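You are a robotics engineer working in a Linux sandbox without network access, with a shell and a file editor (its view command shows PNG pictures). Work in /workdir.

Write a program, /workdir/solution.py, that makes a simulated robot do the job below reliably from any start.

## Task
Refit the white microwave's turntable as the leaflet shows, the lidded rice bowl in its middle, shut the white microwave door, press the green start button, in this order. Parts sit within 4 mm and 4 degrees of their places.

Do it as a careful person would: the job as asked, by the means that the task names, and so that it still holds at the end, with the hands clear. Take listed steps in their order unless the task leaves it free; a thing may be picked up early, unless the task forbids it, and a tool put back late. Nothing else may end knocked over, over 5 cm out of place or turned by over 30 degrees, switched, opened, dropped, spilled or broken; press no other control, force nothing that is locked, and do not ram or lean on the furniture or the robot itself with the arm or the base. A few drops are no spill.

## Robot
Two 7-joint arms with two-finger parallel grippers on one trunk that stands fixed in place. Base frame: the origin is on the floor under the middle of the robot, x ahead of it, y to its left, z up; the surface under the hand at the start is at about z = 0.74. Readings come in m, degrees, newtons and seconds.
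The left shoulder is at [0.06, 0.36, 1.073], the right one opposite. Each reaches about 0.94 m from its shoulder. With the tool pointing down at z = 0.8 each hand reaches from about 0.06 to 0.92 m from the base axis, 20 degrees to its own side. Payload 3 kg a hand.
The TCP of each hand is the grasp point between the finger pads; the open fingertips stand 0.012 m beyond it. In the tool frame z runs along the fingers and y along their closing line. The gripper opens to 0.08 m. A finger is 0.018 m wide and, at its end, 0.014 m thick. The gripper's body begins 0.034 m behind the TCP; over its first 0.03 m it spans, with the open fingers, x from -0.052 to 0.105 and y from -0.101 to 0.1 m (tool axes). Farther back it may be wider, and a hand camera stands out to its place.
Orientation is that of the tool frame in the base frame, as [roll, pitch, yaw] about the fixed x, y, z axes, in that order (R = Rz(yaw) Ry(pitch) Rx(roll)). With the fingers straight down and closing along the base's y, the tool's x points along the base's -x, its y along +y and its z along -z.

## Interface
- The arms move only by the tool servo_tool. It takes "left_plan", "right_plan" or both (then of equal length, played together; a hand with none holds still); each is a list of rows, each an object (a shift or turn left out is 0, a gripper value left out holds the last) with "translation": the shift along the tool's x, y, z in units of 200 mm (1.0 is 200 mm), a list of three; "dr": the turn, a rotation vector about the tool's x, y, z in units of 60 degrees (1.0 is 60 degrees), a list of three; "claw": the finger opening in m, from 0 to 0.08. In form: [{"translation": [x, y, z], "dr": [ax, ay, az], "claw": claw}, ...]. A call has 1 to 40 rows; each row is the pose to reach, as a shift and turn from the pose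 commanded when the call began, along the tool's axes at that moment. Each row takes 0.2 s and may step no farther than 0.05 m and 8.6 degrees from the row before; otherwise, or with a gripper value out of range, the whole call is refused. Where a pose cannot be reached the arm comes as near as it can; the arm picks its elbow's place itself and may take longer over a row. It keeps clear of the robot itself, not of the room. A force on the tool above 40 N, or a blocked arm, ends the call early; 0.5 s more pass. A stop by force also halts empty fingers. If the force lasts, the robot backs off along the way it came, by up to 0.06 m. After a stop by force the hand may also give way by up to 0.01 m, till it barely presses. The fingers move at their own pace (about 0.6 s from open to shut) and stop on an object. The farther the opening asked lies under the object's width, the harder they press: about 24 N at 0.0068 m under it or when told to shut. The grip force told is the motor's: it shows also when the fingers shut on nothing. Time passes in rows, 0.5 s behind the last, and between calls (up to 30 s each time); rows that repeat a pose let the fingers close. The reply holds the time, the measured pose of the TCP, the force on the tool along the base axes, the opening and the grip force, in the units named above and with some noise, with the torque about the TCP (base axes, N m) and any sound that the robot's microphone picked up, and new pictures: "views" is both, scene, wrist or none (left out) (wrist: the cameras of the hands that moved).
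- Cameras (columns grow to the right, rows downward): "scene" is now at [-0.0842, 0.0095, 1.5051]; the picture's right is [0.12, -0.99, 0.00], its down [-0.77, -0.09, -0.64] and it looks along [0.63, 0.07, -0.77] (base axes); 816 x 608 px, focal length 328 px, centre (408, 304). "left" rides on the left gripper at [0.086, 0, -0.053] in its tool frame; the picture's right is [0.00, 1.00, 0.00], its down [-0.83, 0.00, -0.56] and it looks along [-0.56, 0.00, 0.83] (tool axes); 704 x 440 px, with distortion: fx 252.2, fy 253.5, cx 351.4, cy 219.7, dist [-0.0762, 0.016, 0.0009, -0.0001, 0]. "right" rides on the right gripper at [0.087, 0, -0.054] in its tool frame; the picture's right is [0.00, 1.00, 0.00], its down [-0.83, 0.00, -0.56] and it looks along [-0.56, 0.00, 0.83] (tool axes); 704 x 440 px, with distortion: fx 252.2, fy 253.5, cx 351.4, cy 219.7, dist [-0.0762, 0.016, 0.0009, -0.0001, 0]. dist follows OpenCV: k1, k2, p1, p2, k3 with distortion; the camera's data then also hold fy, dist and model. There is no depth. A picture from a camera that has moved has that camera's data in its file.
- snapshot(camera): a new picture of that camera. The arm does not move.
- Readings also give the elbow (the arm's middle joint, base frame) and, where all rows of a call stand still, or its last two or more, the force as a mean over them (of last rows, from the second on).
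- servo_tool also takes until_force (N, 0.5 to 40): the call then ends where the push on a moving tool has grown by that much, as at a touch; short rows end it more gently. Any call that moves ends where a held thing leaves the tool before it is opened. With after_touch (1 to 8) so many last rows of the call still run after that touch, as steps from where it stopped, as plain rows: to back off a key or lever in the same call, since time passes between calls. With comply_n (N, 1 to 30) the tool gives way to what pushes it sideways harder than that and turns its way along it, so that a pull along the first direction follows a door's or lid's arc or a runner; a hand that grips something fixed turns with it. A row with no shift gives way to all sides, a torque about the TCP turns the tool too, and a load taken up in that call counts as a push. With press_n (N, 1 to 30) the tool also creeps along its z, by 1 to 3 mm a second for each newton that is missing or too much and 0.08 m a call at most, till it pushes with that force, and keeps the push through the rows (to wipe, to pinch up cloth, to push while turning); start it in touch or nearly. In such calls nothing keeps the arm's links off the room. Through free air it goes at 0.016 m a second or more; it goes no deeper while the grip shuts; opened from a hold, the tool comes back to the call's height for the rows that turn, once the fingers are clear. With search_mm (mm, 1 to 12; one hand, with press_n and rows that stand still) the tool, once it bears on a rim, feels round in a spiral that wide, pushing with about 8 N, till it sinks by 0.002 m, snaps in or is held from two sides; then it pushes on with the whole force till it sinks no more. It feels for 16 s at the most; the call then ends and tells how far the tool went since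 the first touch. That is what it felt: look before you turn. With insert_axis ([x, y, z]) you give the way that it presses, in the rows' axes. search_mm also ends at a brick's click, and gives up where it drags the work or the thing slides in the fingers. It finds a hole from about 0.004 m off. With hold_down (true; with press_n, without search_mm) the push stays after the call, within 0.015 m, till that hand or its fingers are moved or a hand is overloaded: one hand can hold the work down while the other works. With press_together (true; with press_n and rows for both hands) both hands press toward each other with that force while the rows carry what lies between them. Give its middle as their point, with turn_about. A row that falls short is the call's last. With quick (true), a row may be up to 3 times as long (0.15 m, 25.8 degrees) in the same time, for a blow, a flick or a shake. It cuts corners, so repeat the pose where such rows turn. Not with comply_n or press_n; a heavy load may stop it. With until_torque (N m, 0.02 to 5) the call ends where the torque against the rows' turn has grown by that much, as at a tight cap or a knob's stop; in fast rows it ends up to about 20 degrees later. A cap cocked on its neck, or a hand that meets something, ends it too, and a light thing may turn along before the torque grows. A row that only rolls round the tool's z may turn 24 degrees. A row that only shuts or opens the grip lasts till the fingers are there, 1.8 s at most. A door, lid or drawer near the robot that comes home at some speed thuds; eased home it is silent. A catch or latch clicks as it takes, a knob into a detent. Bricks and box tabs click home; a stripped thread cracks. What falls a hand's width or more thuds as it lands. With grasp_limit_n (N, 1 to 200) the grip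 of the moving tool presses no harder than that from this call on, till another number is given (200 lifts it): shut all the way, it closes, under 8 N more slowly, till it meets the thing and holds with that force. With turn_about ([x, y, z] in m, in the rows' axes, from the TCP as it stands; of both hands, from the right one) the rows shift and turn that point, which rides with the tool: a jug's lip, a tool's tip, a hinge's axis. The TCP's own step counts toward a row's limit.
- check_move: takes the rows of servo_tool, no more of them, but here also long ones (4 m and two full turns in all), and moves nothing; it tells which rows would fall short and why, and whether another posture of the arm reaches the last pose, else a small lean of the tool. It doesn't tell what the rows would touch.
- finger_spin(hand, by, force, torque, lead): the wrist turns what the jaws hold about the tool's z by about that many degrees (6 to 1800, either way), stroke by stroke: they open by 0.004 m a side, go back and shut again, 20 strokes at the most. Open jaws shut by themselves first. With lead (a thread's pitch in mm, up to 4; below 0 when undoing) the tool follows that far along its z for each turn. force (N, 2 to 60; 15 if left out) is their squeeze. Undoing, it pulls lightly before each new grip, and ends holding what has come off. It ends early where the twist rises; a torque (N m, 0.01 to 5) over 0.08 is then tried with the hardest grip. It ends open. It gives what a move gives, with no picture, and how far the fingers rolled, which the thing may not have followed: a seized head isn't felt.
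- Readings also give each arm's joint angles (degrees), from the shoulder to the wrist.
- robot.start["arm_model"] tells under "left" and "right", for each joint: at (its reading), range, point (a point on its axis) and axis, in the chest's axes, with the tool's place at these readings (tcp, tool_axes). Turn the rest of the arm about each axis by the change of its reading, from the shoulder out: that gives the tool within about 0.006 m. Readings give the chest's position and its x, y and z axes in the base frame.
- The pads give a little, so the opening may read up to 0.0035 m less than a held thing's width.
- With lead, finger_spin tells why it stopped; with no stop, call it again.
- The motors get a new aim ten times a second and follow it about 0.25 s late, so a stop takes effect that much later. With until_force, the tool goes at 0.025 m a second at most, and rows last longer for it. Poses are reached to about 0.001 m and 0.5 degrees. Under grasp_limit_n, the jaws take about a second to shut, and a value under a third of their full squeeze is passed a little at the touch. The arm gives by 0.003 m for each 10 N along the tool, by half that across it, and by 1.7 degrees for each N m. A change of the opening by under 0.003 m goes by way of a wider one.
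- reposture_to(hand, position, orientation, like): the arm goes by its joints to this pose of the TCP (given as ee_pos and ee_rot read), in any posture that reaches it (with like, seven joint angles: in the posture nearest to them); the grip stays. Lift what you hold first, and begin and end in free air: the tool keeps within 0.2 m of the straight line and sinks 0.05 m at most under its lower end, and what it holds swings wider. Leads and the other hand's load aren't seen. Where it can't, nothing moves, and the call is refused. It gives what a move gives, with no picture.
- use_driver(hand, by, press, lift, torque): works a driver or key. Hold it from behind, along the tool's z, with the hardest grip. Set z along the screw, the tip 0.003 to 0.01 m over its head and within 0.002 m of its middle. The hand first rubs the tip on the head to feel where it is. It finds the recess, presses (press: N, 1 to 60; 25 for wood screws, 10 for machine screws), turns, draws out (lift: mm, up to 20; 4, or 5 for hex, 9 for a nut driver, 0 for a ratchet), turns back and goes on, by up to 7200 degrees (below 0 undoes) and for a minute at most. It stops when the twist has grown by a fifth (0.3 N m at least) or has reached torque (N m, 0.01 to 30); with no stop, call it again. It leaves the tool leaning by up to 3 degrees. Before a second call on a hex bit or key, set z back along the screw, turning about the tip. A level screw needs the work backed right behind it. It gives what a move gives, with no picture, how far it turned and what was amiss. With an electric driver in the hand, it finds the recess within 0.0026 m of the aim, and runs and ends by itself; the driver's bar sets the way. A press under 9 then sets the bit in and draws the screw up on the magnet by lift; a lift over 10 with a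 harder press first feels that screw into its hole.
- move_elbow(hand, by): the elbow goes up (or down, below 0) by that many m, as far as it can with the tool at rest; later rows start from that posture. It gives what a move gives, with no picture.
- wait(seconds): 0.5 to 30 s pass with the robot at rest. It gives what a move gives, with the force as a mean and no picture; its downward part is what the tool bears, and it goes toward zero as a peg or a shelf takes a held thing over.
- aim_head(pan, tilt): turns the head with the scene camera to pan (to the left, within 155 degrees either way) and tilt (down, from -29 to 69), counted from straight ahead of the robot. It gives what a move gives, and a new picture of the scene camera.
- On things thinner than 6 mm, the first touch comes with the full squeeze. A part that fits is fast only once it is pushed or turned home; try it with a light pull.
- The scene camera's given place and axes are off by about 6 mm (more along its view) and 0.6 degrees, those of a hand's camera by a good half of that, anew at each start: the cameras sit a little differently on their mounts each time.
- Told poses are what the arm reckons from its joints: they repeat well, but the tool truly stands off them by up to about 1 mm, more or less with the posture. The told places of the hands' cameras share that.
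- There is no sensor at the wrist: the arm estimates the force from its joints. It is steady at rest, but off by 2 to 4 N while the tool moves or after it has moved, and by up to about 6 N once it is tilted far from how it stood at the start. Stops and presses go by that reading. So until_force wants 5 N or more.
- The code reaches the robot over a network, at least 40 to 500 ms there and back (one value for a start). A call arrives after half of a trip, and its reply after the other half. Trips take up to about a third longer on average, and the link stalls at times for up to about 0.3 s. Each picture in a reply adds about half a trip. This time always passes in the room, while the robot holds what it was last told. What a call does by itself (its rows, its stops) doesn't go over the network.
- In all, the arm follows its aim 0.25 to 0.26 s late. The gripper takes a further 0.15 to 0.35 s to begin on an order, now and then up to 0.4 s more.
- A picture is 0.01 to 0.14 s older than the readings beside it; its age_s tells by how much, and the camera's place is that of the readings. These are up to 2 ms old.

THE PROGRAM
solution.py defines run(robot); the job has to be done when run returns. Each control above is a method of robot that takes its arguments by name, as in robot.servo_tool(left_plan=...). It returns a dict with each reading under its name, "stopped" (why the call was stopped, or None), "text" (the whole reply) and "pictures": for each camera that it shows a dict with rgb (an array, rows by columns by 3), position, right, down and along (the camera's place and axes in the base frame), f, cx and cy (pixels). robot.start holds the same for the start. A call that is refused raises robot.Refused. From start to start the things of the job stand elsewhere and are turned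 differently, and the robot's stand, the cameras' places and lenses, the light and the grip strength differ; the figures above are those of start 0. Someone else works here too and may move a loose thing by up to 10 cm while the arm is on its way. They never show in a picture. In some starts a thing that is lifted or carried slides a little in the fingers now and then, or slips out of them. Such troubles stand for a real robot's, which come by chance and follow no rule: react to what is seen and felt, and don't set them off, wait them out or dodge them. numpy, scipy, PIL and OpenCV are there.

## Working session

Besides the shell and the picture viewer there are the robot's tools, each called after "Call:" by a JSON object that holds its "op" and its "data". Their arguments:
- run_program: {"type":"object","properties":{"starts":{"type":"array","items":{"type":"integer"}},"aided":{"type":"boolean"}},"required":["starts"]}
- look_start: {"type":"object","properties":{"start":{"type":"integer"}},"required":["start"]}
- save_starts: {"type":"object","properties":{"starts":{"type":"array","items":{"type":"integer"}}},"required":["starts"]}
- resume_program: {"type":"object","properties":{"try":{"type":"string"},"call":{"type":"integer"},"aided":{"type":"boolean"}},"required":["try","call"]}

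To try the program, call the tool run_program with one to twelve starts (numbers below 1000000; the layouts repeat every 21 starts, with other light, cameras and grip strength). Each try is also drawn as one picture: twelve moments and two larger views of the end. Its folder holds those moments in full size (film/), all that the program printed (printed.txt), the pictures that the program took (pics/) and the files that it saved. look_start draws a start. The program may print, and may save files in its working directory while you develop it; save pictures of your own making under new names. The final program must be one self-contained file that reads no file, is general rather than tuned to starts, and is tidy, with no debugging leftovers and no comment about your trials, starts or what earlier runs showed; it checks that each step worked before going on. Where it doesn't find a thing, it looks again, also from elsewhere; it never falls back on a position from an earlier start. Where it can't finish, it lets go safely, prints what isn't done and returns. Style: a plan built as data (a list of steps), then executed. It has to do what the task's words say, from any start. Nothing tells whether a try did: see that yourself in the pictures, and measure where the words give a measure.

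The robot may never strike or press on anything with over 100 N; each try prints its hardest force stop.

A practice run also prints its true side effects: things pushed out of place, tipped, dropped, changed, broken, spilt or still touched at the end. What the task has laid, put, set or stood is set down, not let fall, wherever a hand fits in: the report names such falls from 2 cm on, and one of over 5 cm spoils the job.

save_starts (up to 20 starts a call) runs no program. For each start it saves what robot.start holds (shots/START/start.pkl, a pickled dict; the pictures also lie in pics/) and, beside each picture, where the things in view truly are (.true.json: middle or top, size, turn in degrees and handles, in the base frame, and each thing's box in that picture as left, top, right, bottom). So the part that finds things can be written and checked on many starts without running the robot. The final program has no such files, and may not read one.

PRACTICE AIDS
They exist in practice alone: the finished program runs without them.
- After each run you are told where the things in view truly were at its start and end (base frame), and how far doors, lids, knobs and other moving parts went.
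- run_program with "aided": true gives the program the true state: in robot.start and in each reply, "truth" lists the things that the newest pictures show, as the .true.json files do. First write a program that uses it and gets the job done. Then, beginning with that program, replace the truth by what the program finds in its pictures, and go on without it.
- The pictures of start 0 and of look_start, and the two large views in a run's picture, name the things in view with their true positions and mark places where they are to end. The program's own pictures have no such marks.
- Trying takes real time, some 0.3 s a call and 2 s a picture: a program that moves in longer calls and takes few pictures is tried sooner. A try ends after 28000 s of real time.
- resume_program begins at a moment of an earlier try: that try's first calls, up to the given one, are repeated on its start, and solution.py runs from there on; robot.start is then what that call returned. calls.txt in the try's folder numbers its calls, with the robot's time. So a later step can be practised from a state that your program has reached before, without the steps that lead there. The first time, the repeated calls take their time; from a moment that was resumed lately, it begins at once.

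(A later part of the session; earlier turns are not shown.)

```bash
cd /workdir/dev; cat d_cell.py e_survey.py
```

```text
# ---------------------------------------------------------------- moving the robot

PARKED = np.array([0.0, -50, 0, 125, 0, 105, 90])
ROOMY = .012


class Trouble(Exception):
    """A step did not work out."""


class Obstacles:
    """Boxes, upright posts (x, y, top, radius) and balls to keep clear of."""

    def __init__(self, boxes, posts, balls):
        self.boxes, self.posts, self.balls = np.float32(boxes), posts, balls

    def gap(self, balls):
        """Least clearance of each set of balls."""
        centres = np.float32(balls[..., :3]).reshape(-1, 3)
        x, y, z = (np.maximum(self.boxes[:, 0, i, None] - c, c - self.boxes[:, 1, i, None])
                   for i, c in enumerate(centres.T))
        gaps = [outside(x, y, z),
                outside(cdist(self.posts[:, :2], centres[:, :2]) - self.posts[:, 3:],
                        centres[:, 2] - self.posts[:, 2:3]),
                cdist(self.balls[:, :3], centres) - self.balls[:, 3:]]
        return (np.concatenate(gaps).min(0).reshape(balls.shape[:-1]) - balls[..., 3]).min(-1)

    def gap_along(self, balls, poses):
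        """Least clearance of a body over some placements."""
        return self.gap(carried(balls, np.array([k.p for k in poses]), np.array([k.R for k in poses]))).min()


def outside(*excesses):
    """Signed distance to a solid, from how far a point lies beyond it along each of its axes."""
    return np.sqrt(sum(np.maximum(e, 0) ** 2 for e in excesses)) + np.minimum(np.max(excesses, 0), 0)


def dense(way, stride=.02, degrees=6):
    return [way[0]] + [pose for a, b in zip(way, way[1:]) for pose in a.steps_to(b, stride, degrees)]


class Cell:
    """The robot, and what it knows of the room."""

    def __init__(self, robot):
        self.robot = robot
        self.readings = dict(robot.start)
        self.places = {}
        self.sounds = []
        self.failures = []      # trips of the present step that were stopped on the way
        self.corrections = 0    # how often its part was taken up again in the cavity
        self.upturned = False   # whether the coupler was last seen with its bore up
        self.unsettled = False  # whether the part that went in last has since been seen out of place
        self.door = OPEN_DOOR
        self.left, self.right = self.arms = Arm(self, "left"), Arm(self, "right")
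        self.stand_at(Pose((0, 0, 0)))

    def stand_at(self, base):
        """Sets where the robot's base is in the room's frame."""
        self.base = base
        chest = base * Pose.from_axes(self.readings["chest position"], self.readings["chest axes"])
        for arm, inward in zip(self.arms, (-1, 1)):
            arm.chain = Chain(self.readings["arm_model"][arm.name], chest, inward)
        self.posts = np.array([(*(arm.chain.points[1] + UP * .06), .1) for arm in self.arms]
                              + [(*base.apply((-.14, 0, 1.6)), .03), (*base.apply((-2, 0, .74)), 2.19)])

    def call(self, control, **arguments):
        try:
            reply = getattr(self.robot, control)(**arguments)
        except self.robot.Refused as refusal:
            raise Trouble(f"{control} was refused: {refusal}") from None
        self.readings.update(reply)
        self.sounds.append(reply.get("heard") or "")
        return reply

    def heard(self, sound):
        return any(sound in noise for noise in self.sounds)

    def seat_of(self, part):
        """Where a part belongs; the bowl and the lid follow what they stand on."""
        support, share = {BOWL: (PLATE, .5), LID: (BOWL, 1)}.get(part, (None, 0))
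        return np.append(self.places[support].p[:2] * share if support else (0, 0), part.seat)

    def seated(self, part, within):
        place = self.places[part]
        offset = place.p - self.seat_of(part)
        return np.linalg.norm(offset) < within and offset[2] < .003 and place.tilt < part.least_tilt

    def obstacles(self, without=(), balls=np.empty((0, 4))):
        parts = [placed(part.balls, place) for part, place in self.places.items() if part not in without]
        return Obstacles(np.concatenate([FURNITURE, self.door]), self.posts, np.concatenate([balls, *parts]))


class Arm:
    JOINT_WEIGHTS = np.array([1, 1, .8, .8, .5, .4, .25])

    def __init__(self, cell, name):
        self.cell, self.name = cell, name
        self.chain = None
        self.mount_error = Pose((0, 0, 0))
        self.load = None        # the part in the fingers
        self.hold = None        # and its pose in the tool frame
        self.trail = []         # the tool's ways, and the postures left, since it took the part up

    def read(self, key):
        return np.array(self.cell.readings[f"{self.name}_{key}"], float)

    @property
    def pose(self):
        R = Rotation.from_euler("xyz", self.read("ee_rot"), degrees=True).as_matrix()
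        return self.cell.base * Pose(self.read("ee_pos"), R)

    @property
    def posture(self):
        return self.read("joint angles")

    @property
    def opening(self):
        return float(self.read("opening"))

    @property
    def other(self):
        return self.cell.left if self is self.cell.right else self.cell.right

    def look(self):
        picture = self.cell.call("snapshot", camera=self.name)["pictures"][self.name]
        told = Pose.from_axes(picture["position"], [picture[axis] for axis in ("right", "down", "along")])
        fingers = placed(finger_balls(self.opening + .01) + (0, 0, 0, .002), self.pose)
        return View(picture, self.pose * self.mount_error * self.pose.inverse() * self.cell.base * told,
                    self.cell.obstacles(PARTS, fingers))

    # -- moves of the tool

    def servo(self, poses, claws=None, **options):
        """Plays one row per pose; gives the reason for a stop, if any."""
        origin = self.pose
        for first in range(0, len(poses), 40):
            rows = [{"translation": (origin.inverse().apply(pose.p) / .2).tolist(),
                     "dr": (np.degrees(origin.rotvec_to(pose)) / 60).tolist()} for pose in poses[first:first + 40]]
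            if claws is not None:
                for row, claw in zip(rows, np.broadcast_to(claws, len(poses))[first:]):
                    row["claw"] = float(np.clip(claw, 0, .08))
            stopped = self.cell.call("servo_tool", **{f"{self.name}_plan": rows}, **options)["stopped"]
            if stopped:
                return stopped
            origin = poses[first + len(rows) - 1]
        return None

    def move(self, *goals, stride=.03, degrees=7, claw=None, **options):
        """Goes through free air on straight lines."""
        way = dense([self.pose, *goals], stride, degrees)
        stopped = self.servo(way[1:] + way[-1:], claw, **options)
        self.trail.append(way[:np.argmin([np.linalg.norm(pose.p - self.pose.p) for pose in way]) + 1])
        if stopped or np.linalg.norm(self.pose.p - goals[-1].p) > .012:
            raise Trouble(f"the {self.name} arm did not get through: {stopped or 'out of reach'}")

    def touch(self, goal, force=6, stride=.003):
        """Creeps toward a pose; tells whether it met something."""
        return bool(self.servo(self.pose.steps_to(goal, stride, 2), until_force=force))

    def grip(self, opening, force=200):
        self.servo([self.pose] * 3, opening, grasp_limit_n=force)

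    def retrace(self):
        """Takes its load back by the way it came, till that bears again."""
        for number, stretch in reversed(list(enumerate(self.trail))):
            if not isinstance(stretch, list):
                self.travel(stretch)
            elif number:
                self.servo(dense([self.pose, *stretch[::-1]], .03, 7))
            else:
                self.servo(dense([self.pose, *stretch[::-1]], .004, 2), until_force=12)

    # -- planning

    def obstacles(self, without=()):
        other = self.other
        return self.cell.obstacles((*without, self.load), other.balls(other.posture[None])[0])

    def hand_balls(self):
        """Balls that cover the hand and its load, in the tool frame."""
        load = [placed(self.load.balls, self.hold)] if self.load else []
        return np.concatenate([HAND_BALLS, finger_balls(self.opening), *load])

    def balls(self, Q):
        return np.concatenate([self.chain.links(Q), carried(self.hand_balls(), *self.chain.frames(Q)[:2])], 1)

    def follow(self, Q, way, obstacles):
        """Runs postures along a way; gives those that get through and the least room each had."""
        room = np.full(len(Q), np.inf)
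        for pose in dense(way):
            if len(Q):
                Q, miss = self.chain.approach(Q, pose, 2)
                room = np.min([room, obstacles.gap(self.chain.links(Q)), .0013 * (self.chain.slack(Q) + 1)], 0)
                alive = (room > 0) & (miss < .03)
                Q, room = Q[alive], room[alive]
        return Q, room

    def plan(self, way, obstacles):
        """The least room that the arm has on a way, and the posture to begin it in."""
        Q, room = self.follow(self.chain.postures(way[-1]), way[::-1], obstacles)
        if not len(Q):
            return 0.0, None
        best = np.argmax(np.minimum(room, .025) - 2e-5 * np.abs(Q - self.posture) @ self.JOINT_WEIGHTS)
        return room[best], Q[best]

    def route(self, goal, stride):
        """Postures that lead to another one, clear of the room (two random trees, then shortcuts)."""
        obstacles, ends = self.obstacles(), np.array([self.posture, goal])
        end_gaps = obstacles.gap(self.balls(ends)) - .003

        def length(change):
            return np.linalg.norm(change * self.JOINT_WEIGHTS, axis=-1)

        def advance(a, b):
            Q = np.linspace(a, b, int(length(a - b) / 2.5) + 2)
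            needed = np.minimum(.03, (end_gaps + .0006 * length(Q[:, None] - ends)).min(1))
            free = obstacles.gap(self.balls(Q)) > needed
            return (b, True) if free.all() else (Q[max(np.argmin(free) - 1, 0)], False)

        random = np.random.default_rng(stride)
        trees = [[[ends[0]]], [[ends[1]]]]
        joined = advance(*ends)[1]
        for k in range(500):
            if joined:
                break
            aim = ends[0] + (ends[1] - ends[0]) * random.random() + (0, -20, 0, 0, 0, 15, 0)
            aim = np.clip(aim + random.normal(size=7) * min(15 + k / 5, 50), self.chain.low + 4, self.chain.high - 4)
            for tree in (trees[k % 2], trees[1 - k % 2]):
                branch = min(tree, key=lambda branch: length(branch[-1] - aim))
                aim, joined = advance(branch[-1], aim)
                tree.append(branch + [aim])
        if not joined:
            raise Trouble(f"the {self.name} arm found no free way")
        way = trees[0][-1] + trees[1][-1][::-1]
        way = way[:1] + [q for a, b in zip(way, way[1:]) for q in np.linspace(a, b, 5)[1:]]
        stops, i = [], 0
        while i < len(way) - 1:
            k = next(k for k in range(len(way) - 1, i, -1) if k == i + 1 or advance(way[i], way[k])[1])
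            stops += list(np.linspace(way[i], way[k], int(length(way[i] - way[k]) / stride) + 2)[1:])
            i = k
        return stops

    def travel(self, goal):
        """Goes by the joints to a posture."""
        self.trail.append(self.posture)
        for stride in (55, 35, 70, 22, 45, 28):
            for q in self.route(goal, stride):
                pose = self.cell.base.inverse() * self.chain.pose(q)
                angles = Rotation.from_matrix(pose.R).as_euler("xyz", degrees=True)
                try:
                    reply = self.cell.call("reposture_to", hand=self.name, position=pose.p.tolist(),
                                           orientation=angles.tolist(), like=q.tolist())
                except Trouble:
                    break
                if reply["stopped"]:
                    raise Trouble(f"the {self.name} arm did not get through: {reply['stopped']}")
                if np.abs(self.posture - q).max() > 20:
                    break
            else:
                return
        raise Trouble(f"the {self.name} arm could not take up its posture")

    def openings_near(self, pose):
        """Poses in open air that the hand reaches from a pose on a straight line, the best first."""
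        shifts = np.array(list(product(np.arange(0, -.3, -.04), (0, -.04, .04), (0, .02, .05, .09, .14))))
        p = (pose.p + np.linspace(0, 1, 9)[:, None, None] * shifts).reshape(-1, 3)
        gaps = self.obstacles().gap(carried(self.hand_balls(), p, pose.R[None])).reshape(9, -1)
        merit = np.minimum(gaps[-1], .04) - .05 * np.linalg.norm(shifts, axis=1)
        free = gaps.min(0) > min(gaps[0, 0] - .001, .008)
        return [pose + shift for shift in shifts[free][np.argsort(-merit[free])][:25:5]]

    def way_out(self):
        exits = (pose for pose in self.openings_near(self.pose) if self.glides([pose], [], self.obstacles(), 0))
        return next(exits, self.pose)

    def go(self, *way, without=()):
        """Goes to the first pose of a way, in a posture in which the arm can follow the rest."""
        obstacles = self.obstacles(without)
        if self.glides(way[:1], way[1:], obstacles, ROOMY):
            return self.move(way[0])
        room, posture, entry = 0, None, None
        for pose, wanted in (*product(self.openings_near(way[0]), [ROOMY]), (way[0], .003)):
            if room < wanted and (planned := self.plan([pose, *way], obstacles))[0] > room:
                (room, posture), entry = planned, pose
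        if posture is None:
            raise Trouble(f"the {self.name} arm has no room for its move")
        enough = min(.7 * room, ROOMY)
        if self.glides(way[:1], way[1:], obstacles, enough):
            return self.move(way[0])
        leave = self.way_out()
        for rise in (0, .04, .08):
            lead = [leave, leave + UP * rise, entry + UP * rise, entry, way[0]]
            if self.glides(lead, way[1:], obstacles, enough):
                return self.move(*lead)
        self.move(leave)
        self.travel(posture)
        self.move(way[0])

    def glides(self, lead, rest, obstacles, enough):
        """Whether straight moves through some poses are free, and leave the arm enough room for the rest."""
        here, hand, around = self.pose, self.hand_balls(), self.obstacles()
        needed = min(around.gap_along(hand, [here, lead[-1]]) - .002, .015)
        if around.gap_along(hand, dense([here, *lead])) < needed:
            return False
        Q, _ = self.follow(self.posture[None], dense([here, *lead])[1:], around)
        return (self.follow(Q, [lead[-1], *rest], obstacles)[1] > enough).any()

    def park(self):
        if np.abs(self.posture - PARKED).max() > 8:
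            self.move(self.way_out())
            self.travel(PARKED)


def roomiest(cell, ways):
    """Takes an arm, its fingers shut, to the beginning of the first way that it has room for."""
    for enough in (ROOMY, 0):
        for way, arm in product(ways, cell.arms[::-1]):
            if arm.plan(way, cell.obstacles())[0] > enough:
                arm.other.park()
                arm.grip(0)
                arm.go(*way)
                cell.sounds.clear()
                return arm, way
    raise Trouble("neither arm has room for the move")


# ---------------------------------------------------------------- finding things

INSPECTION = tool((-.13, 0, .862), 0, 20)


def withdraw_hands(cell):
    """Up, straight back and aside: safe before anything is known of the room."""
    for arm in cell.arms:
        here = arm.pose
        way = [Pose((*here.p[:2], 1.18), here.R), Pose((.33, here.p[1], 1.18), here.R)]
        arm.move(*way, *[arm.chain.pose(PARKED)] * (arm is cell.left), claw=.08)


def calibrate_camera(arm):
    """Finds how the camera sits on its mount from where it sees the finger pads."""
    arm.mount_error = Pose((0, 0, 0))
    view = arm.look()
    view.camera = arm.pose.inverse() * view.camera
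    span = (.012, .001)
    seen, score = search(view, pad_outline(arm.opening), arm.mount_error, grid(x=span, y=span, z=span),
                         (.003, .003, .004, .4, .4, .4), blur=2.0, tries=2)
    if score < .6:
        raise Trouble(f"the {arm.name} camera does not see its fingers")
    arm.mount_error = seen.inverse()


def find_microwave(cell):
    arm = cell.right
    ahead = Pose((.75, .05, 0))
    for vantage in ((.33, -.2, 1.15), (.3, -.1, 1.2), (.3, -.3, 1.2), (.36, 0, 1.2)):
        arm.move(tool(vantage, 0, 90, 180))
        view = arm.look()
        room, score = search(view, MICROWAVE_OUTLINE, ahead, grid(x=(.18, .005), y=(.25, .006), yaw=(8, 4)),
                             (.01, .01, .0003, 0, 0, 2), blur=2.0)
        if score > .45:
            break
    else:
        raise Trouble("the microwave was not found")
    cell.stand_at(room.inverse())
    cell.left.park()
    arm.go(OVERVIEWS[0])
    room, _ = search(arm.look(), MICROWAVE_OUTLINE, Pose((0, 0, 0)), grid(x=(.008, .002), y=(.008, .002), yaw=(1, .5)),
                     (.004, .004, 0, 0, 0, .5))
    cell.stand_at(room.inverse() * cell.base)
    arm.go(INSPECTION)
    cell.stand_at(cell.base + -spot_shaft(arm.look()))


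def contrast(view, centres, bright, dark):
    """For each centre, from -1 to 1: how clearly a level circle of one radius is brighter than one of another."""
    grey = cv2.GaussianBlur(np.log(view.rgb.mean(2) + 8), (0, 0), .8)
    first, second = (sample(grey, view.project(centres[:, None] + radius * heading(np.arange(0, 360, 15))))
                     for radius in (bright, dark))
    return np.tanh((first - second) / .15).mean(1)


def spot_shaft(view):
    """How far off its expected place a close picture shows the drive shaft: a bright top, dark all round."""
    shifts = grid(x=(.008, .0002), y=(.008, .0002))[:, :3]
    return shifts[np.argmax(contrast(view, SHAFT_TOP + shifts, .0017, .0033))]


def weighed(view, part, pose, score):
    """A match counts for less where only a scrap of the outline is in sight."""
    return pose, score * min(1, len(part.outline(view, pose)) / 32)


def spot(view, part, middle, reach):
    """The best match for a part that lies level within reach (x, y) of a point, and its score."""
    step = np.linalg.norm(view.camera.p - middle) / 130
    offsets = grid(x=(reach[0], step), y=(reach[1], step), yaw=(53, 13.3) if part is COUPLER else (0, 1))
    spread = (.004, .004, 0, 0, 0, 15 if part.marks else 0)
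    tint, turns, fits = part.tint_at(Pose(middle)), grid(yaw=(60, 1.5)), []
    for pose, _ in matches(view, part.body(UP), Pose(middle), offsets, spread, tint, tries=6):
        if part.marks:
            pose = level(pose.p, pose.yaw + turns[np.argmax(view.scores(part.marks(UP), pose, turns)), 5])
        fits.append(weighed(view, part, *settle(view, part.outline(view, pose), pose, spread, tint, (3, 2, 2))))
    pose, score = best_of(fits)
    return level(pose.p, wrap(pose.yaw, 120)), score


def refine(view, part, guesses, reach, spread, close=True):
    """The best match for a part near any of some poses, of which the first is the likeliest, and its score."""
    step = np.linalg.norm(view.camera.p - guesses[0].p) / 130
    tint = part.tint_at(guesses[0], close)
    offsets, starts, fits = grid(x=(reach, step), y=(reach, step)), [], []
    for guess in guesses:
        scores = view.scores(part.outline(view, guess), guess, offsets, tint, 1.5)
        starts.append((guess + offsets[np.argmax(scores), :3], scores.max()))
    for pose, score in [(guesses[0], 0)] + sorted(starts, key=lambda start: -start[1])[:3]:
        for reaches in ((7, 6, 5), (4, 3, 3), (2.5, 2, 2)):
            pose, score = settle(view, part.outline(view, pose), pose, spread, tint, reaches)
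        fits.append((pose, score))
    return max(fits, key=lambda fit: fit[1] - 6 * np.linalg.norm(fit[0].p - guesses[0].p)
               - .3 * np.linalg.norm(guesses[0].rotvec_to(fit[0])))


OVERVIEWS = [tool((-.33, -.17, 1.0), 0, 50), tool((-.33, -.05, .93), 0, 45), tool((-.3, -.3, .95), -10, 50),
             tool((-.36, -.12, .9), 0, 30), tool((-.24, -.4, .97), -20, 50)]


def sighting(view, part, middle, reach):
    """The best match for a part in a region, and its score; it may lean, or lie on something."""
    flat, score = spot(view, part, np.array(middle), reach)
    guesses, doubt = [flat], .002
    if part is PLATE and inside(flat):
        guesses += [level(UP * PLATE.seat, flat.yaw).turned((0, 1, 0), tilt, FAR_WHEEL) for tilt in (3, 5.5)]
        doubt = .014
    perched, better = weighed(view, part, *refine(view, part, guesses, doubt, (.004, .004, .004, 3, 3, 2), False))
    raised = perched.tilt > part.least_tilt or perched.p[2] - middle[2] > (.004 if inside(flat) else .006)
    return (perched, better) if raised and better > score + .03 else (flat, score)


def note(cell, view, part, regions, clarity=1.0):
    """Notes where a picture shows a part, and tells whether it does."""
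    place, score = best_of(sighting(view, part, *region) for region in regions)
    log('inspect' if inside(place) else 'survey', part.name, place.p, round(place.yaw), round(float(score), 2), err(cell, part, place))
    if shown := score > clarity * part.least_score:
        cell.places[part] = place
    return shown


def waiting_area(part):
    return [((-.12, -.43, part.rest), (.2, .14)) if part is PLATE else ((-.24, -.14, part.rest), (.15, .33))]


def cavity(part):
    heights = {part.seat, min(part.seat, BOWL.seat)}
    return [(UP * part.seat, (.008, .008))] + [((-part.radius / 2, 0, z), (.135 - part.radius / 2, .15 - part.radius))
                                               for z in heights]


def look_from(cell, vantage):
    """A picture from the right hand, taken as near to a pose as there is room."""
    arm = cell.right
    cell.left.park()
    hand, around = np.concatenate([HAND_BALLS, finger_balls(.08)]), arm.obstacles()
    poses = [vantage + (-back, 0, back / 4) for back in np.arange(0, .21, .04)]
    arm.go(next((pose for pose in poses if around.gap_along(hand, [pose]) > .01), poses[-1]))
    if arm.opening < .07:
        arm.grip(.08)
    return arm.look()


def inspect(cell, part):
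    """Looks into the cavity for a part; with the plate, the ring under it is noted too."""
    laden = BOWL in cell.places and inside(cell.places[BOWL])
    view = look_from(cell, INSPECTION + ((-.04, 0, .01) if laden else 0))
    clarity = .8 if laden and part is PLATE else 1
    if part is PLATE and not note(cell, view, RING, cavity(RING)[:1], .7 * clarity) and not laden:
        raise Trouble("the roller ring was not seen in its track")
    return note(cell, view, part, cavity(part), clarity)


def find(cell, part):
    """Looks from one place after another till the part is seen; notes the parts that wait as well."""
    if part in cell.places and inside(cell.places[part]) and inspect(cell, part):
        return
    for vantage in OVERVIEWS:
        view = look_from(cell, vantage)
        for other in PARTS[PARTS.index(part) + 1:]:
            note(cell, view, other, waiting_area(other))
        if note(cell, view, part, waiting_area(part) + cavity(part)):
            if np.linalg.norm(cell.places[part].p[:2]) > .01 or inspect(cell, part):
                return
    if not inspect(cell, part):
        raise Trouble(f"the {part.name} was not found")
```

```bash
cd /workdir/dev; cat f_transfer.py h_job.py
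```

```text
# ---------------------------------------------------------------- choosing how to carry a part

def pinch(point, yaw, dip, roll=0):
    """Tool pose that has the lowest corner of the pads at a point."""
    pose = tool(point, yaw, dip, roll)
    return pose * Pose((.009 * np.sign(pose.R[2, 0]), 0, -.012))


def penalty(room, enough):
    return 4 * max(0, 1 - room / enough) ** 2 if room > 0 else np.inf


def brink(spot):
    """A cost for a spot from which a part that slips could tumble off the counter."""
    return sum(2 * penalty(margin, .11) for margin in spot.p[:2] - (COUNTER_EDGE, COUNTER_SIDE))


DRAGS = sorted((np.array([x, y, 0]) for x in np.arange(-.1, .03, .02) for y in np.arange(-.06, .07, .02)),
               key=np.linalg.norm)
OPEN_COUNTER = np.array([-.28, -.02, COUNTER])
STAGING_SPOTS = list(product(np.arange(-.34, -.17, .04), np.arange(-.28, .09, .04), [COUNTER]))


@dataclass(eq=False)
class Grip:
    pose: Pose          # of the tool, in the part's frame
    width: float
    cost: float = 0
    enters: bool = True

    @property
    def opening(self):
        return self.width + .014


@dataclass
class Trip:
    cost: float = np.inf
    grip: Grip = None
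    drag: np.ndarray = None     # shift along the counter before the part is lifted
    goal: Pose = None           # where the part ends
    arm: Arm = None
    way: list = None            # what the arm follows from the start without a change of posture

    def __lt__(self, other):
        return self.cost < other.cost


class Planner:
    """Finds an arm, a grip and a free way that bring a part to its seat, or else to a handier spot."""

    part = None
    grips = ()
    drags = DRAGS
    hands = ("right", "left")
    carry_height = .803
    hover = .016            # how far over its seat it arrives
    fair_cost = np.inf      # above this, a stop on the counter for a new grip is considered
    may_swing = True        # whether the arm may take up another posture with the part in hand

    def __init__(self, cell, ignoring=None):
        self.cell, self.place = cell, cell.places[self.part]
        self.harmless = [self.part, ignoring, *(part for part, place in cell.places.items() if inside(place))]
        self.around = cell.obstacles(self.harmless)
        self.within = inside(self.place) and self.place.p[2] > self.part.seat - .02
        if self.within:
            self.drags, self.may_swing = DRAGS[:1], False
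            self.carry_height = max(self.place.p[2] + .004, self.part.seat + self.hover)

    # -- the stretches of a trip, as tool poses

    def approach(self, grip, place):
        grasp = place * grip.pose
        slant = grasp.R[:, 2] * -.035 + UP * (0 if inside(place) else .02)
        return [grasp + slant, grasp + slant * .3, grasp]

    def lift(self, grip, place, drag):
        grasp = place * grip.pose
        return [grasp + UP * .003, grasp + (drag + UP * .003), grasp + (drag + UP * (self.carry_height - place.p[2]))]

    def passage(self, grip, goal):
        return []

    def descent(self, grip, goal):
        back = PANEL - .015 - self.part.radius if inside(goal) and not self.within else 0
        return [goal * grip.pose + (back, 0, self.carry_height - goal.p[2]), goal * grip.pose + UP * self.hover]

    def onward(self, grip, goal):
        return self.passage(grip, goal) + self.descent(grip, goal) + self.approach(grip, goal)[::-1]

    # -- what they cost

    def crowding(self, way, grip, loaded):
        """A cost for how near hand and part come to other things."""
        way, small = dense(way, .012), finger_balls(grip.opening)
        if loaded:
            small = np.concatenate([finger_balls(grip.width), placed(self.part.balls, grip.pose.inverse())])
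        cost = penalty(self.around.gap_along(HAND_BALLS, way) - .002, .012)
        return cost if cost == np.inf else cost + penalty(self.around.gap_along(small, way), .005)

    def fetching(self, grip, place, drags):
        """Cost of taking the part up from a place, and the drag that frees it."""
        faces_robot = (place * grip.pose).R[0, 2] < -.3
        cost = np.inf if faces_robot else self.crowding(self.approach(grip, place), grip, False)
        best, best_drag = np.inf, None
        for drag in drags:
            extra = 10 * np.linalg.norm(drag)
            if cost + extra < cost + best:
                extra += self.crowding(self.lift(grip, place, drag), grip, True) / 2
                best, best_drag = (extra, drag) if extra < best else (best, best_drag)
        return grip.cost + cost + best, best_drag

    def yaw_cost(self, yaw):
        return abs(yaw) / 400

    def seatings(self, grip):
        """Yields (cost, seat) for the ways that the part, so held, goes in."""
        for yaw in range(-180, 180, 10):
            seat = level(self.cell.seat_of(self.part), yaw)
            cost = self.yaw_cost(yaw) if (seat * grip.pose).R[0, 2] > .3 else np.inf
            for way, loaded in ((self.approach(grip, seat), False), (self.descent(grip, seat), True)):
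                cost += cost < np.inf and self.crowding(way, grip, loaded)
            if cost < np.inf:
                yield cost, seat

    # -- the search

    def direct_trips(self, place, seatings, drags):
        trips = []
        for grip, seats in seatings.items():
            fetch, drag = self.fetching(grip, place, drags)
            trips += [Trip(fetch + cost, grip, drag, seat) for cost, seat in seats if fetch < np.inf]
        return sorted(trips)

    def fetches(self):
        """The beginnings of trips, the cheapest first."""
        fetches = ((grip, *self.fetching(grip, self.place, self.drags)) for grip in self.grips)
        return sorted(Trip(cost, grip, drag) for grip, cost, drag in fetches)

    def free_spots(self):
        spots = [level(*spot) for spot in product(STAGING_SPOTS, (-40, -20, 0, 20) if self.part.marks else [0])]
        return [spot for spot in spots if self.around.gap_along(self.part.balls + (0, 0, .01, .01), [spot]) > 0]

    def handy_spots(self, seatings):
        """Free spots on the counter from which the part can go straight to its seat, with the cost of that."""
        onward = [(self.direct_trips(spot, seatings, DRAGS[:1]), spot) for spot in self.free_spots()]
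        onward = sorted((entry for entry in onward if entry[0]), key=lambda entry: entry[0][0].cost + brink(entry[1]))
        return [(self.cheapest(trips[:4], spot).cost, spot) for trips, spot in onward[:16]]

    def staged_trip(self, spots):
        """The best trip to any of some (cost, spot) on the counter."""
        spots = sorted(((cost + brink(spot), spot) for cost, spot in spots), key=lambda entry: entry[0])[:5]
        trips, yaws = [], range(0, 360, 120 if self.part.marks else 20)
        for fetch, (onward, spot), yaw in product(self.fetches()[:8], spots, yaws):
            goal = level(spot.p, spot.yaw + yaw)
            cost = self.fetching(fetch.grip, goal, DRAGS[:1])[0] + abs(wrap(goal.yaw - self.place.yaw)) / 90
            trips.append(Trip(fetch.cost + cost + onward, fetch.grip, fetch.drag, goal))
        return self.cheapest(sorted(trips), self.place)

    def cheapest(self, trips, place):
        """Gives the trips an arm; returns the best one."""
        best = Trip()
        for trip, (rank, name) in product(trips[:40], enumerate(self.hands)):
            if (cost := trip.cost + rank) < best.cost:
                arm, grip = getattr(self.cell, name), trip.grip
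                first = self.approach(grip, place) + self.lift(grip, place, trip.drag)
                second = self.onward(grip, trip.goal)
                cost += self.crowding([first[-1], second[0]], grip, True) / 2
                cost += sum(1 + 2 * (grip is failed.grip) for failed in self.cell.failures if arm is failed.arm)
                for total, ways in [(cost, [first + second])] + [(cost + 2, [first, second])] * self.may_swing:
                    for way in ways:
                        total += total < best.cost and 2 * penalty(arm.plan(way, self.around)[0], .02)
                    best = min(best, Trip(total, grip, trip.drag, trip.goal, arm, ways[0]))
        return best

    def choose(self):
        seatings = {grip: seats for grip in self.grips
                    if (grip.enters or self.within) and (seats := list(self.seatings(grip)))}
        direct = self.cheapest(self.direct_trips(self.place, seatings, self.drags), self.place)
        staged = self.staged_trip(self.handy_spots(seatings)) if direct.cost > self.fair_cost else Trip()
        return staged if staged.cost + 3 < direct.cost else direct

    def footprint(self):
        """Balls that cover the hand where it is low over the counter as it takes the part."""
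        way = self.approach(self.fetches()[0].grip, self.place)
        balls = np.concatenate([placed(HAND_BALLS, pose) for pose in way])
        return balls[balls[:, 2] - balls[:, 3] < .82]


# ---------------------------------------------------------------- the steps

def get_ready(cell, attempt):
    if attempt == 0:
        withdraw_hands(cell)
    for arm in cell.arms:
        calibrate_camera(arm)
    cell.stand_at(Pose((0, 0, 0)))
    find_microwave(cell)
    return True


def find_parts(cell, attempt):
    for part in PARTS:
        if part not in cell.places:
            find(cell, part)
    return True


def next_trip(cell, kind):
    """A part's best trip, or first one that takes the bowl out of its way; and the transfer that makes it."""
    kind = CouplerFlip if cell.upturned else kind
    transfer = kind(cell)
    trip = transfer.choose()
    if trip.cost > 10 and kind.part.seat < BOWL.seat and kind(cell, BOWL).choose().cost + 4 < trip.cost:
        mover = BowlTransfer(cell)
        aside = mover.out_of_the_way()
        if aside.arm and np.linalg.norm(aside.goal.p - mover.place.p) > .02:
            return mover, aside
    return transfer, trip


def bring_home(cell, kind):
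    """Makes one trip with a part, and looks whether it then sits where it belongs."""
    find(cell, kind.part)
    if kind(cell).done():
        return True
    transfer, trip = next_trip(cell, kind)
    transfer.run(trip)
    return inside(trip.goal) and inspect(cell, kind.part) and kind(cell).done()


def fit(kind, onto=None):
    """The step that fits a part; should that upset the part under it, that one is fitted again first."""

    def act(cell, attempt):
        cell.unsettled = cell.unsettled and not bring_home(cell, onto)
        return not cell.unsettled and bring_home(cell, kind)

    return act


def nudge_plate(cell, shift):
    """The fingertips tip the plate's near side down and slide it; toward the back the ring goes along."""
    spot = pinch((-.095, 0, BOWL.seat), 0, 42)
    arm, (above, down) = roomiest(cell, [[spot + UP * .025, spot + UP * -.007]])
    shift = shift + .0008 * heading(bearing(shift))
    log('nudge', shift)
    arm.move(spot + UP * .004, stride=.01)
    arm.move(down, down, down + shift, down + shift, spot + (shift + UP * .005), stride=.002)
    arm.move(above)


def centre_turntable(cell, attempt):
    """A ring off to the front or a side is nudged; one too far back comes forward as the plate is let down anew."""
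    if not inspect(cell, PLATE):
        raise Trouble("the glass turntable was not seen")
    ring, plate = (cell.places[part].p * (1, 1, 0) for part in (RING, PLATE))
    ring_off, plate_off = np.linalg.norm([ring, plate], axis=1)
    laden = inside(cell.places[BOWL])
    close = (.0036 if laden else .0026) + .0002 * attempt
    in_the_way = ring_off > close and plate @ ring < -.002 * ring_off
    if ring_off > close and ring[0] < abs(ring[1]) - .0015 and not in_the_way:
        nudge_plate(cell, (max(-ring[0] - .0008, abs(ring[1]) / 3), -ring[1], 0))
    elif max(ring_off, -plate[0] - .0006) > close + .0001 and ring[0] > .0015 and not laden:
        transfer = PlateTransfer(cell)
        transfer.run(transfer.choose())
    elif plate_off > max(close, ring_off) or in_the_way:
        x, y, _ = plate * (-.55 if laden else -1)
        nudge_plate(cell, (min(x, max(x - ring[0], 0) / 2), y, 0))
    else:
        return ring_off < .0045
    return False


def shut_door(cell, attempt):
    """The fingertips push the door round by its outer face and ease it home."""
    homes = [tool((PANEL - .012, y, .995), 0, dip, 180) for y, dip in product((-.07, -.02), (78, 88))]
    arcs = [[home.turned(UP, -angle, HINGE) for angle in range(97, 3, -3)] for home in homes]
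    arm, way = roomiest(cell, [[arc[0] + UP * .07, *arc] for arc in arcs])
    arm.move(*way[1:], stride=.013)
    met = arm.touch(arm.pose + (.03, 0, 0), 15 + 5 * attempt, .002)
    home = met and abs(arm.pose.p[0] - homes[0].p[0]) < .005
    arm.move(arm.pose + (-.04, 0, .01))
    cell.door = SHUT_DOOR if home else OPEN_DOOR
    return home and (cell.heard("click") or attempt > 0)


def press_start(cell, attempt):
    presses = [tool(START_BUTTON, yaw, 12) * Pose((0, 0, -.012)) for yaw in (0, -10, 10)]
    arm, (before, press) = roomiest(cell, [[press + (-.08, 0, 0), press] for press in presses])
    span = (.01, .001)
    shift, score = search(arm.look(), BUTTON_OUTLINE, Pose((0, 0, 0)), grid(y=span, z=span), (0, .002, .002, 0, 0, 0),
                          "green")
    log('button', shift.p, score)
    if score < .3:
        raise Trouble("the green button was not seen")
    arm.move(press + shift.p + (-.012, 0, 0))
    arm.touch(press + shift.p + (.008, 0, 0), 8 + 3 * attempt, .001)
    arm.move(before)
    return cell.heard("click")


@dataclass
class Step:
    title: str
    act: Callable       # does the step, or a part of it, and tells whether it is then done
    attempts: int


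PLAN = [
    Step("find the microwave", get_ready, 2),
    Step("find the parts", find_parts, 2),
    Step("put the drive coupler on the shaft", fit(CouplerTransfer), 10),
    Step("lay the roller ring in its track", fit(RingTransfer), 14),
    Step("set the glass turntable on the coupler", fit(PlateTransfer, onto=RingTransfer), 12),
    Step("centre the turntable and its ring", centre_turntable, 10),
    Step("stand the rice bowl in its middle", fit(BowlTransfer), 8),
    Step("put the lid on the bowl", fit(LidTransfer, onto=BowlTransfer), 12),
    Step("see that the turntable is still centred", centre_turntable, 6),
    Step("shut the door", shut_door, 3),
    Step("press the green start button", press_start, 3),
]


def carry_out(cell, step):
    cell.failures, cell.corrections = [], 0
    for attempt in range(step.attempts):
        try:
            if step.act(cell, attempt):
                return True
        except Trouble as trouble:
            print(f"{step.title}: {trouble}")
    return False


def run(robot):
    cell = Cell(robot)
    for number, step in enumerate(PLAN):
        if not carry_out(cell, step):
            for arm in cell.arms[:2 * number]:
                with suppress(Trouble):
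                    arm.park()
            print("Not done:", "; ".join(step.title for step in PLAN[number:]))
            return
    print("Done.")
```

```bash
cd /workdir/dev; sed -n 1,330p g_parts.py
```

```text
# ---------------------------------------------------------------- handling the parts

class Transfer(Planner):
    """Takes a part up, carries it and sets it down."""

    arm = grip = taken_at = None
    tolerance = .0033   # how far off its seat the part may be seen in the end
    press = .002        # how far under its place it is aimed
    slide = .01         # how far it may have slid in the fingers
    leeway = np.inf     # with more sag than this it is put back for a new grip
    sinkings = (0, .0035, .007, .01)

    def run(self, trip):
        self.cell.corrections += self.within
        if trip.arm is None:
            self.dislodge()
            raise Trouble(f"there was no free way to fetch the {self.part.name}")
        self.arm, self.grip = trip.arm, trip.grip
        try:
            self.fetch(trip)
            self.deliver(trip.goal)
        except Trouble:
            self.cell.failures += [trip] * (not self.lost())
            self.back_out()
            raise
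        self.release()

    def done(self):
        return self.cell.seated(self.part, self.tolerance)

    def dislodge(self):
        """Shifts a part that offers no grip, if there is a means to."""

    def back_out(self):
        """Puts a part that is still held back by the way it came, and frees the fingers."""
        arm, place = self.arm, self.place
        if arm.load and self.lost():
            self.put_down()
        elif arm.load:
            arm.retrace()
            place = place + (arm.pose.p - self.taken_at.p) * (1, 1, 0)
            arm.load, self.cell.places[self.part] = None, place
        arm.grip(max(arm.opening, self.opening))
        if np.linalg.norm(arm.pose.p - (place * self.grip.pose).p) < .05:
            arm.servo(dense([arm.pose, *self.approach(self.grip, place)[1::-1]], .008))

    @property
    def opening(self):
        return self.grip.opening

    def lost(self):
        return self.arm.opening < max(self.grip.width / 3, .001)

    @property
    def held(self):
        """The grip as it has turned out, but for the part's tilt."""
        part = self.arm.pose * self.arm.hold
        return Grip(level(part.p, part.yaw).inverse() * self.arm.pose, self.grip.width)

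    def watch(self, target):
        """Takes a picture, and makes sure in it that nothing has been moved into the way to a place."""
        cell, view = self.cell, self.arm.look()
        for other in {RING, BOWL, LID}.intersection(cell.places).difference(self.harmless):
            seen, score = spot(view, other, cell.places[other].p, (.11, .11))
            if score > .47 and .012 < np.linalg.norm(seen.p - cell.places[other].p) < .11:
                log('moved', other.name, seen.p, err(cell, other, seen))
                cell.places[other] = seen
                self.around = cell.obstacles(self.harmless)
                if not inside(target) and self.fetching(self.grip, target, DRAGS[:1])[0] == np.inf:
                    raise Trouble(f"the {other.name} has come into the way")
        return view

    def confirm(self, view, place):
        """The part's exact place in a close picture; a grazing view counts for little."""
        seen, score = refine(view, self.part, [place], .01, (.003, .003, 0, 0, 0, 2))
        log('confirm', seen.p - place.p, round(float(score), 2), err(self.cell, self.part, seen))
        if score < .6 * self.part.least_score:
            raise Trouble(f"the {self.part.name} is no longer where it was")
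        sight = view.camera.p - place.apply(self.part.balls[:, :3].mean(0))
        return seen + (place.p - seen.p) * max(0, 1 - 2.5 * sight[2] ** 2 / (sight @ sight))

    def fetch(self, trip):
        arm = self.arm
        arm.other.park()
        arm.go(*trip.way, without=[self.part])
        self.take(self.confirm(self.watch(self.place), self.place), trip.drag)
        self.check_load(self.watch(trip.goal))

    def take(self, place, drag):
        arm, grip = self.arm, self.grip
        arm.grip(self.opening)
        self.close_in(self.approach(grip, place)[1], 10)
        place = self.confirm(self.watch(place), place)
        self.close_in(place * grip.pose, 6)
        arm.grip(0, 200 if grip.enters else 16)
        self.pick_up(arm.pose.inverse() * place)
        arm.move(*self.lift(self.held, place, drag), stride=.015)

    def close_in(self, pose, force):
        if self.arm.touch(pose, force, force / 2000) and np.linalg.norm(self.arm.pose.p - pose.p) > .004:
            raise Trouble(f"the hand met something on its way to the {self.part.name}")

    def deliver(self, goal):
        if self.may_swing:
            self.arm.go(*self.onward(self.held, goal))
        self.carry(goal)
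        (self.seat if inside(goal) else self.lower)(goal)

    def carry(self, goal):
        self.arm.move(*self.descent(self.held, goal)[:-1], stride=.02, degrees=4)
        self.check_load(self.watch(goal))

    def pick_up(self, hold):
        if not -.005 < self.arm.opening - self.grip.width < .007:
            raise Trouble(f"the fingers missed the {self.part.name}")
        self.arm.load, self.arm.hold, self.arm.trail, self.taken_at = self.part, hold, [], self.arm.pose
        del self.cell.places[self.part]

    def put_down(self):
        part = self.arm.pose * self.arm.hold
        self.cell.places[self.part], self.arm.load = level(part.p, part.yaw), None

    def slips(self, pose):
        """Poses that the held part may have turned and sunk to."""
        about = self.arm.pose
        return [pose.turned(about.R[:, 1], degrees, about.p) + UP * -sunk
                for sunk, degrees in product(self.sinkings, (0, -4, 4, -8, 8, -13, 13))]

    def check_load(self, view):
        """Sees how the part sits in the fingers."""
        arm, part = self.arm, self.part
        seen, score = refine(view, part, self.slips(arm.pose * arm.hold), self.slide, (.002, .002, .002, 2, 2, 3))
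        log('load', seen.p - (arm.pose * arm.hold).p, 'tilt', round(seen.tilt, 1), round(float(score), 2), err(self.cell, part, seen))
        if part is PLATE and inside(seen): log('    ring', (true_pose(self.cell, RING).p * 1e3).round(1)[:2], 'coupler', round(true_pose(self.cell, COUPLER).yaw), 'F', arm.read('wrist_force').round(1)) if TRUTH else 0
        if self.lost() or score < .18:
            raise Trouble(f"the {part.name} has slipped")
        arm.hold = arm.pose.inverse() * seen
        sag = arm.pose.p[2] - self.grip.pose.p[2] + part.balls[:, 2].min() - placed(part.balls, seen)[:, 2].min()
        if sag > self.leeway * (1 + len(self.cell.failures) / 4) and seen.p[0] < FRONT + .02:
            raise Trouble(f"the {part.name} has sagged in the fingers")

    def bring(self, goal):
        """The tool pose that shifts the held part to a place and turns it to that place's yaw."""
        held = self.arm.pose * self.arm.hold
        return self.arm.pose.turned(UP, goal.yaw - held.yaw, held.p) + (goal.p - held.p)

    def seat(self, goal):
        here, over = self.arm.pose, self.bring(goal + UP * self.hover)
        self.arm.move(*[here + UP * max(over.p[2] - here.p[2], 0)] * 2, over, stride=.02)
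        view = self.arm.look()
        self.check_load(view)
        self.lower(goal + self.seat_shift(view))

    def seat_shift(self, view):
        """How far off its expected place a picture shows the seat."""
        return 0

    def lower(self, goal):
        """Lets the part down till it bears; returns how far above the goal it then is."""
        self.arm.move(self.bring(goal + UP * self.hover), stride=.015)
        self.arm.touch(self.bring(goal + UP * -self.press), stride=.0015)
        return (self.arm.pose * self.arm.hold).p[2] - goal.p[2]

    def release(self):
        arm, grip = self.arm, self.held
        arm.grip(grip.width + .006)
        self.put_down()
        arm.move(*self.approach(grip, self.cell.places[self.part])[1::-1], stride=.008)


def coupler_grips():
    """Across two lobe tips for the way in; steep ones, also on a lobe or in a notch, for tight spots."""
    for side in range(0, 360, 60):
        sign = 1 if side % 120 else -1
        tips, lobe, notch = sign * .0072 * heading(side), sign * -.017 * heading(side), sign * -.0046 * heading(side)
        for dip in (40, 44):
            yield Grip(pinch(tips + UP * .002, side, dip), .0337)
        for skew in (0, -12, 12):
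            yield Grip(pinch(tips + UP * .005, side + skew, 36), .0337, 3 + abs(skew) / 12, False)
        for (point, yaw, width), skew, (dip, roll), height in product(
                ((tips, side, .0337), (lobe, side, .0086), (notch, side + 90, .03)), (0, -12, 12),
                ((39, 0), (48, 0), (58, 0), (70, 0), (83, 0), (64, 180), (73, 180), (83, 180)), (.002, .005)):
            corner = point + UP * height - heading(yaw) * .008 * (dip - 45) / 45
            yield Grip(pinch(corner, yaw + skew, dip, roll), width, abs(skew) / 12 + 300 * height, False)


class CouplerTransfer(Transfer):
    part, grips, fair_cost, sinkings = COUPLER, list(coupler_grips()), 8, (0, .0035)

    def yaw_cost(self, yaw):
        """The lobes are to lie between the plate's studs, and the plate comes in a little turned."""
        return abs(wrap(yaw - self.cell.places[PLATE].yaw - 21, 120) / 10) ** 3 + abs(yaw) / 400

    def confirm(self, view, place):
        """A view from above also shows whether the dark bore faces up."""
        place = super().confirm(view, place)
        hub_tops = place.p + UP * .017 + grid(x=(.002, .0005), y=(.002, .0005))[:, :3]
        if self.grip.pose.dip < 60 and self.cell.upturned != (contrast(view, hub_tops, .006, .002).max() > .86):
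            self.cell.upturned = not self.cell.upturned
            raise Trouble("the drive coupler lies the other way up")
        return place

    def seat(self, goal):
        arm = self.arm
        arm.move(goal * self.held.pose + (-.038, 0, .017))
        view = arm.look()
        self.check_load(view)
        goal = goal + spot_shaft(view)
        log('goal', goal.p)
        self.cell.sounds.clear()
        height = self.lower(goal)
        log('height', height, self.cell.heard("snap"))
        if not self.cell.heard("snap"):
            arm.servo([arm.pose] * 8, press_n=10, insert_axis=(-arm.pose.R[2]).tolist(),
                      **({"search_mm": 4} if height > .004 else {}))


class CouplerFlip(CouplerTransfer):
    """An upturned coupler is rolled over and leant on its free lobe near the counter's edge, where the camera
    can hang down; let go, it tips onto its foot."""

    def seatings(self, grip):
        for y, yaw in product(np.arange(-.28, .03, .05), (0, -25, 25)):
            goal = tool((COUNTER_EDGE + .045, y, COUNTER + .025), yaw, 14, 180) * grip.pose.inverse()
            if grip.enters and placed(COUPLER.balls, goal)[:, 2].min() < COUNTER + .016:
                yield self.crowding(self.onward(grip, goal), grip, False), goal

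    def onward(self, grip, goal):
        return [goal * grip.pose + UP * .03, *self.approach(grip, goal)[::-1]]

    def deliver(self, goal):
        self.arm.go(*self.onward(self.grip, goal))
        self.arm.touch(goal * self.grip.pose + UP * -.006, 5, .0015)
        self.cell.upturned = False


def ring_grips():
    for at, side, dip in product(range(5, 360, 10), (-90, 90), (42, 50)):
        if abs(wrap(at, 120)) > 12:
            yield Grip(pinch(.0835 * heading(at) + UP * .002, at + side, dip), .006, 2)


class RingTransfer(Transfer):
    part, grips, fair_cost = RING, list(ring_grips()), 16
    tolerance, press, leeway = .005, .0009, .004

    def yaw_cost(self, yaw):
        """One wheel is to stand at the back, where the plate comes down first."""
        return (wrap(yaw, 120) / 8) ** 2 + abs(yaw) / 400

    @staticmethod
    def drift(ring):
        """How far the plate will push it sideways, toward the far wheel."""
        return heading(wrap(ring.yaw, 120)) * (0, .005, 0)

    def seat_shift(self, view):
        coupler, score = refine(view, COUPLER, [self.cell.places[COUPLER]], .005, (.003, .003, 0, 0, 0, 2))
        log('   ref', coupler.p, round(float(score), 2))
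        return coupler.p * (1, 1, 0) * (score > .4) - self.drift(self.arm.pose * self.arm.hold)

    def dislodge(self):
        """The shut fingers reach into the ring and draw it toward the open counter."""
        ways = []
        for drag in sorted(DRAGS[9:], key=lambda drag: np.linalg.norm(self.place.p + drag - OPEN_COUNTER)):
            if self.within or self.around.gap_along(RING.balls, [self.place + (drag + UP * .002)]) < 0:
                continue
            pull = heading(bearing(drag))
            hook = self.place.p + pull * .06 + UP * .004
            for yaw, first_dip, last_dip in product((90, 65, 45, 25, 0, -30), (37, 60), (40, 60, 80)):
                first, last = pinch(hook, yaw, first_dip), pinch(hook + drag, yaw, last_dip)
                way = [first + UP * .04, first, last + pull * .01, last, last + UP * .04]
                if len(ways) < 12 and self.around.gap_along(HAND_BALLS, dense(way)) > .003:
                    ways.append(way)
        arm, way = roomiest(self.cell, ways)
        arm.move(*way[1:], stride=.006)

    def done(self):
        """Sideways it has to lie exactly, for under the plate it can only be shifted to and fro."""
        aside, yaw = (self.place.p + self.drift(self.place))[1], wrap(self.place.yaw, 120)
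        return super().done() and max(abs(aside) / .0014, abs(yaw) / 15) < 1 + self.cell.corrections / 3


class PlateTransfer(Transfer):
    """The plate is taken by its rim, one finger over and one under it, and pivots in that grip."""

    part, hands, drags, carry_height, may_swing = PLATE, ("right",), DRAGS[:1], .915, False
    tolerance, slide = .007, .003
    grips = [Grip(tool(heading(yaw) * -.1035 + UP * .004, yaw, -5, 90), .008) for yaw in range(-180, 180, 4)]

    # Stations of the hand: distance from the plate's axis, height over its underside, dip.
    COME = ((.135, .05, 30), (.12, .032, 30), (.085, .032, 30))
    RAISE = ((.085, .045, 20), (.085, .058, 10), (.085, .07, 0))
    LAY = ((.099, .0615, 0), (.102, .0527, 0), (.102, .049, 5), (.102, .0438, 11),
           (.102, .0342, 20), (.102, .0278, 26), (.1025, .0212, 31), (.103, .0105, 37))
    SLIP_UNDER = ((.16, .03, 35), (.135, .0168, 35), (.112, .0168, 35))
    SHORT = (-.0105, 0, 0)
    ROUND_PANEL = ((-.22, -.42), (-.29, -.36), (-.325, -.28), (-.33, -.17), (-.285, -.08), (-.22, -.03))

    @staticmethod
    def stations(grip, place, stations):
        yaw = (place * grip.pose).heading
        return [tool(place.p - heading(yaw) * out + UP * up, yaw, dip, 90) for out, up, dip in stations]

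    def approach(self, grip, place):
        return self.stations(grip, place, self.SLIP_UNDER if inside(place) else self.COME)

    def lift(self, grip, place, drag):
        if self.within:
            return self.stations(grip, place, self.LAY[-2:-4:-1])
        raised = self.stations(grip, place, self.RAISE)[-1]
        return [raised, raised + UP * (self.carry_height - raised.p[2])]

    def descent(self, grip, goal):
        """Round the panel, with the wrist kept between the two arms' bases, and into the cavity."""
        if self.within:
            return self.stations(grip, goal, self.LAY[-3:-2])
        way, between = [], self.cell.base.apply((.1, .05, 0))
        for x, y in self.ROUND_PANEL:
            yaw = bearing((x, y, 0) - between)
            way.append(tool((x, y, self.carry_height) - .1 * heading(yaw), yaw, 0, 90))
        over = self.stations(grip, goal + self.SHORT, self.LAY)[0]
        return [*way, over + (-.11, -.008, .05), over + UP * .008, over]

    def crowding(self, way, grip, loaded):
        return super().crowding(way, grip, loaded and not self.within)

    def seatings(self, grip):
        """The hand points straight in, and the studs are to come between the coupler's lobes."""
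```

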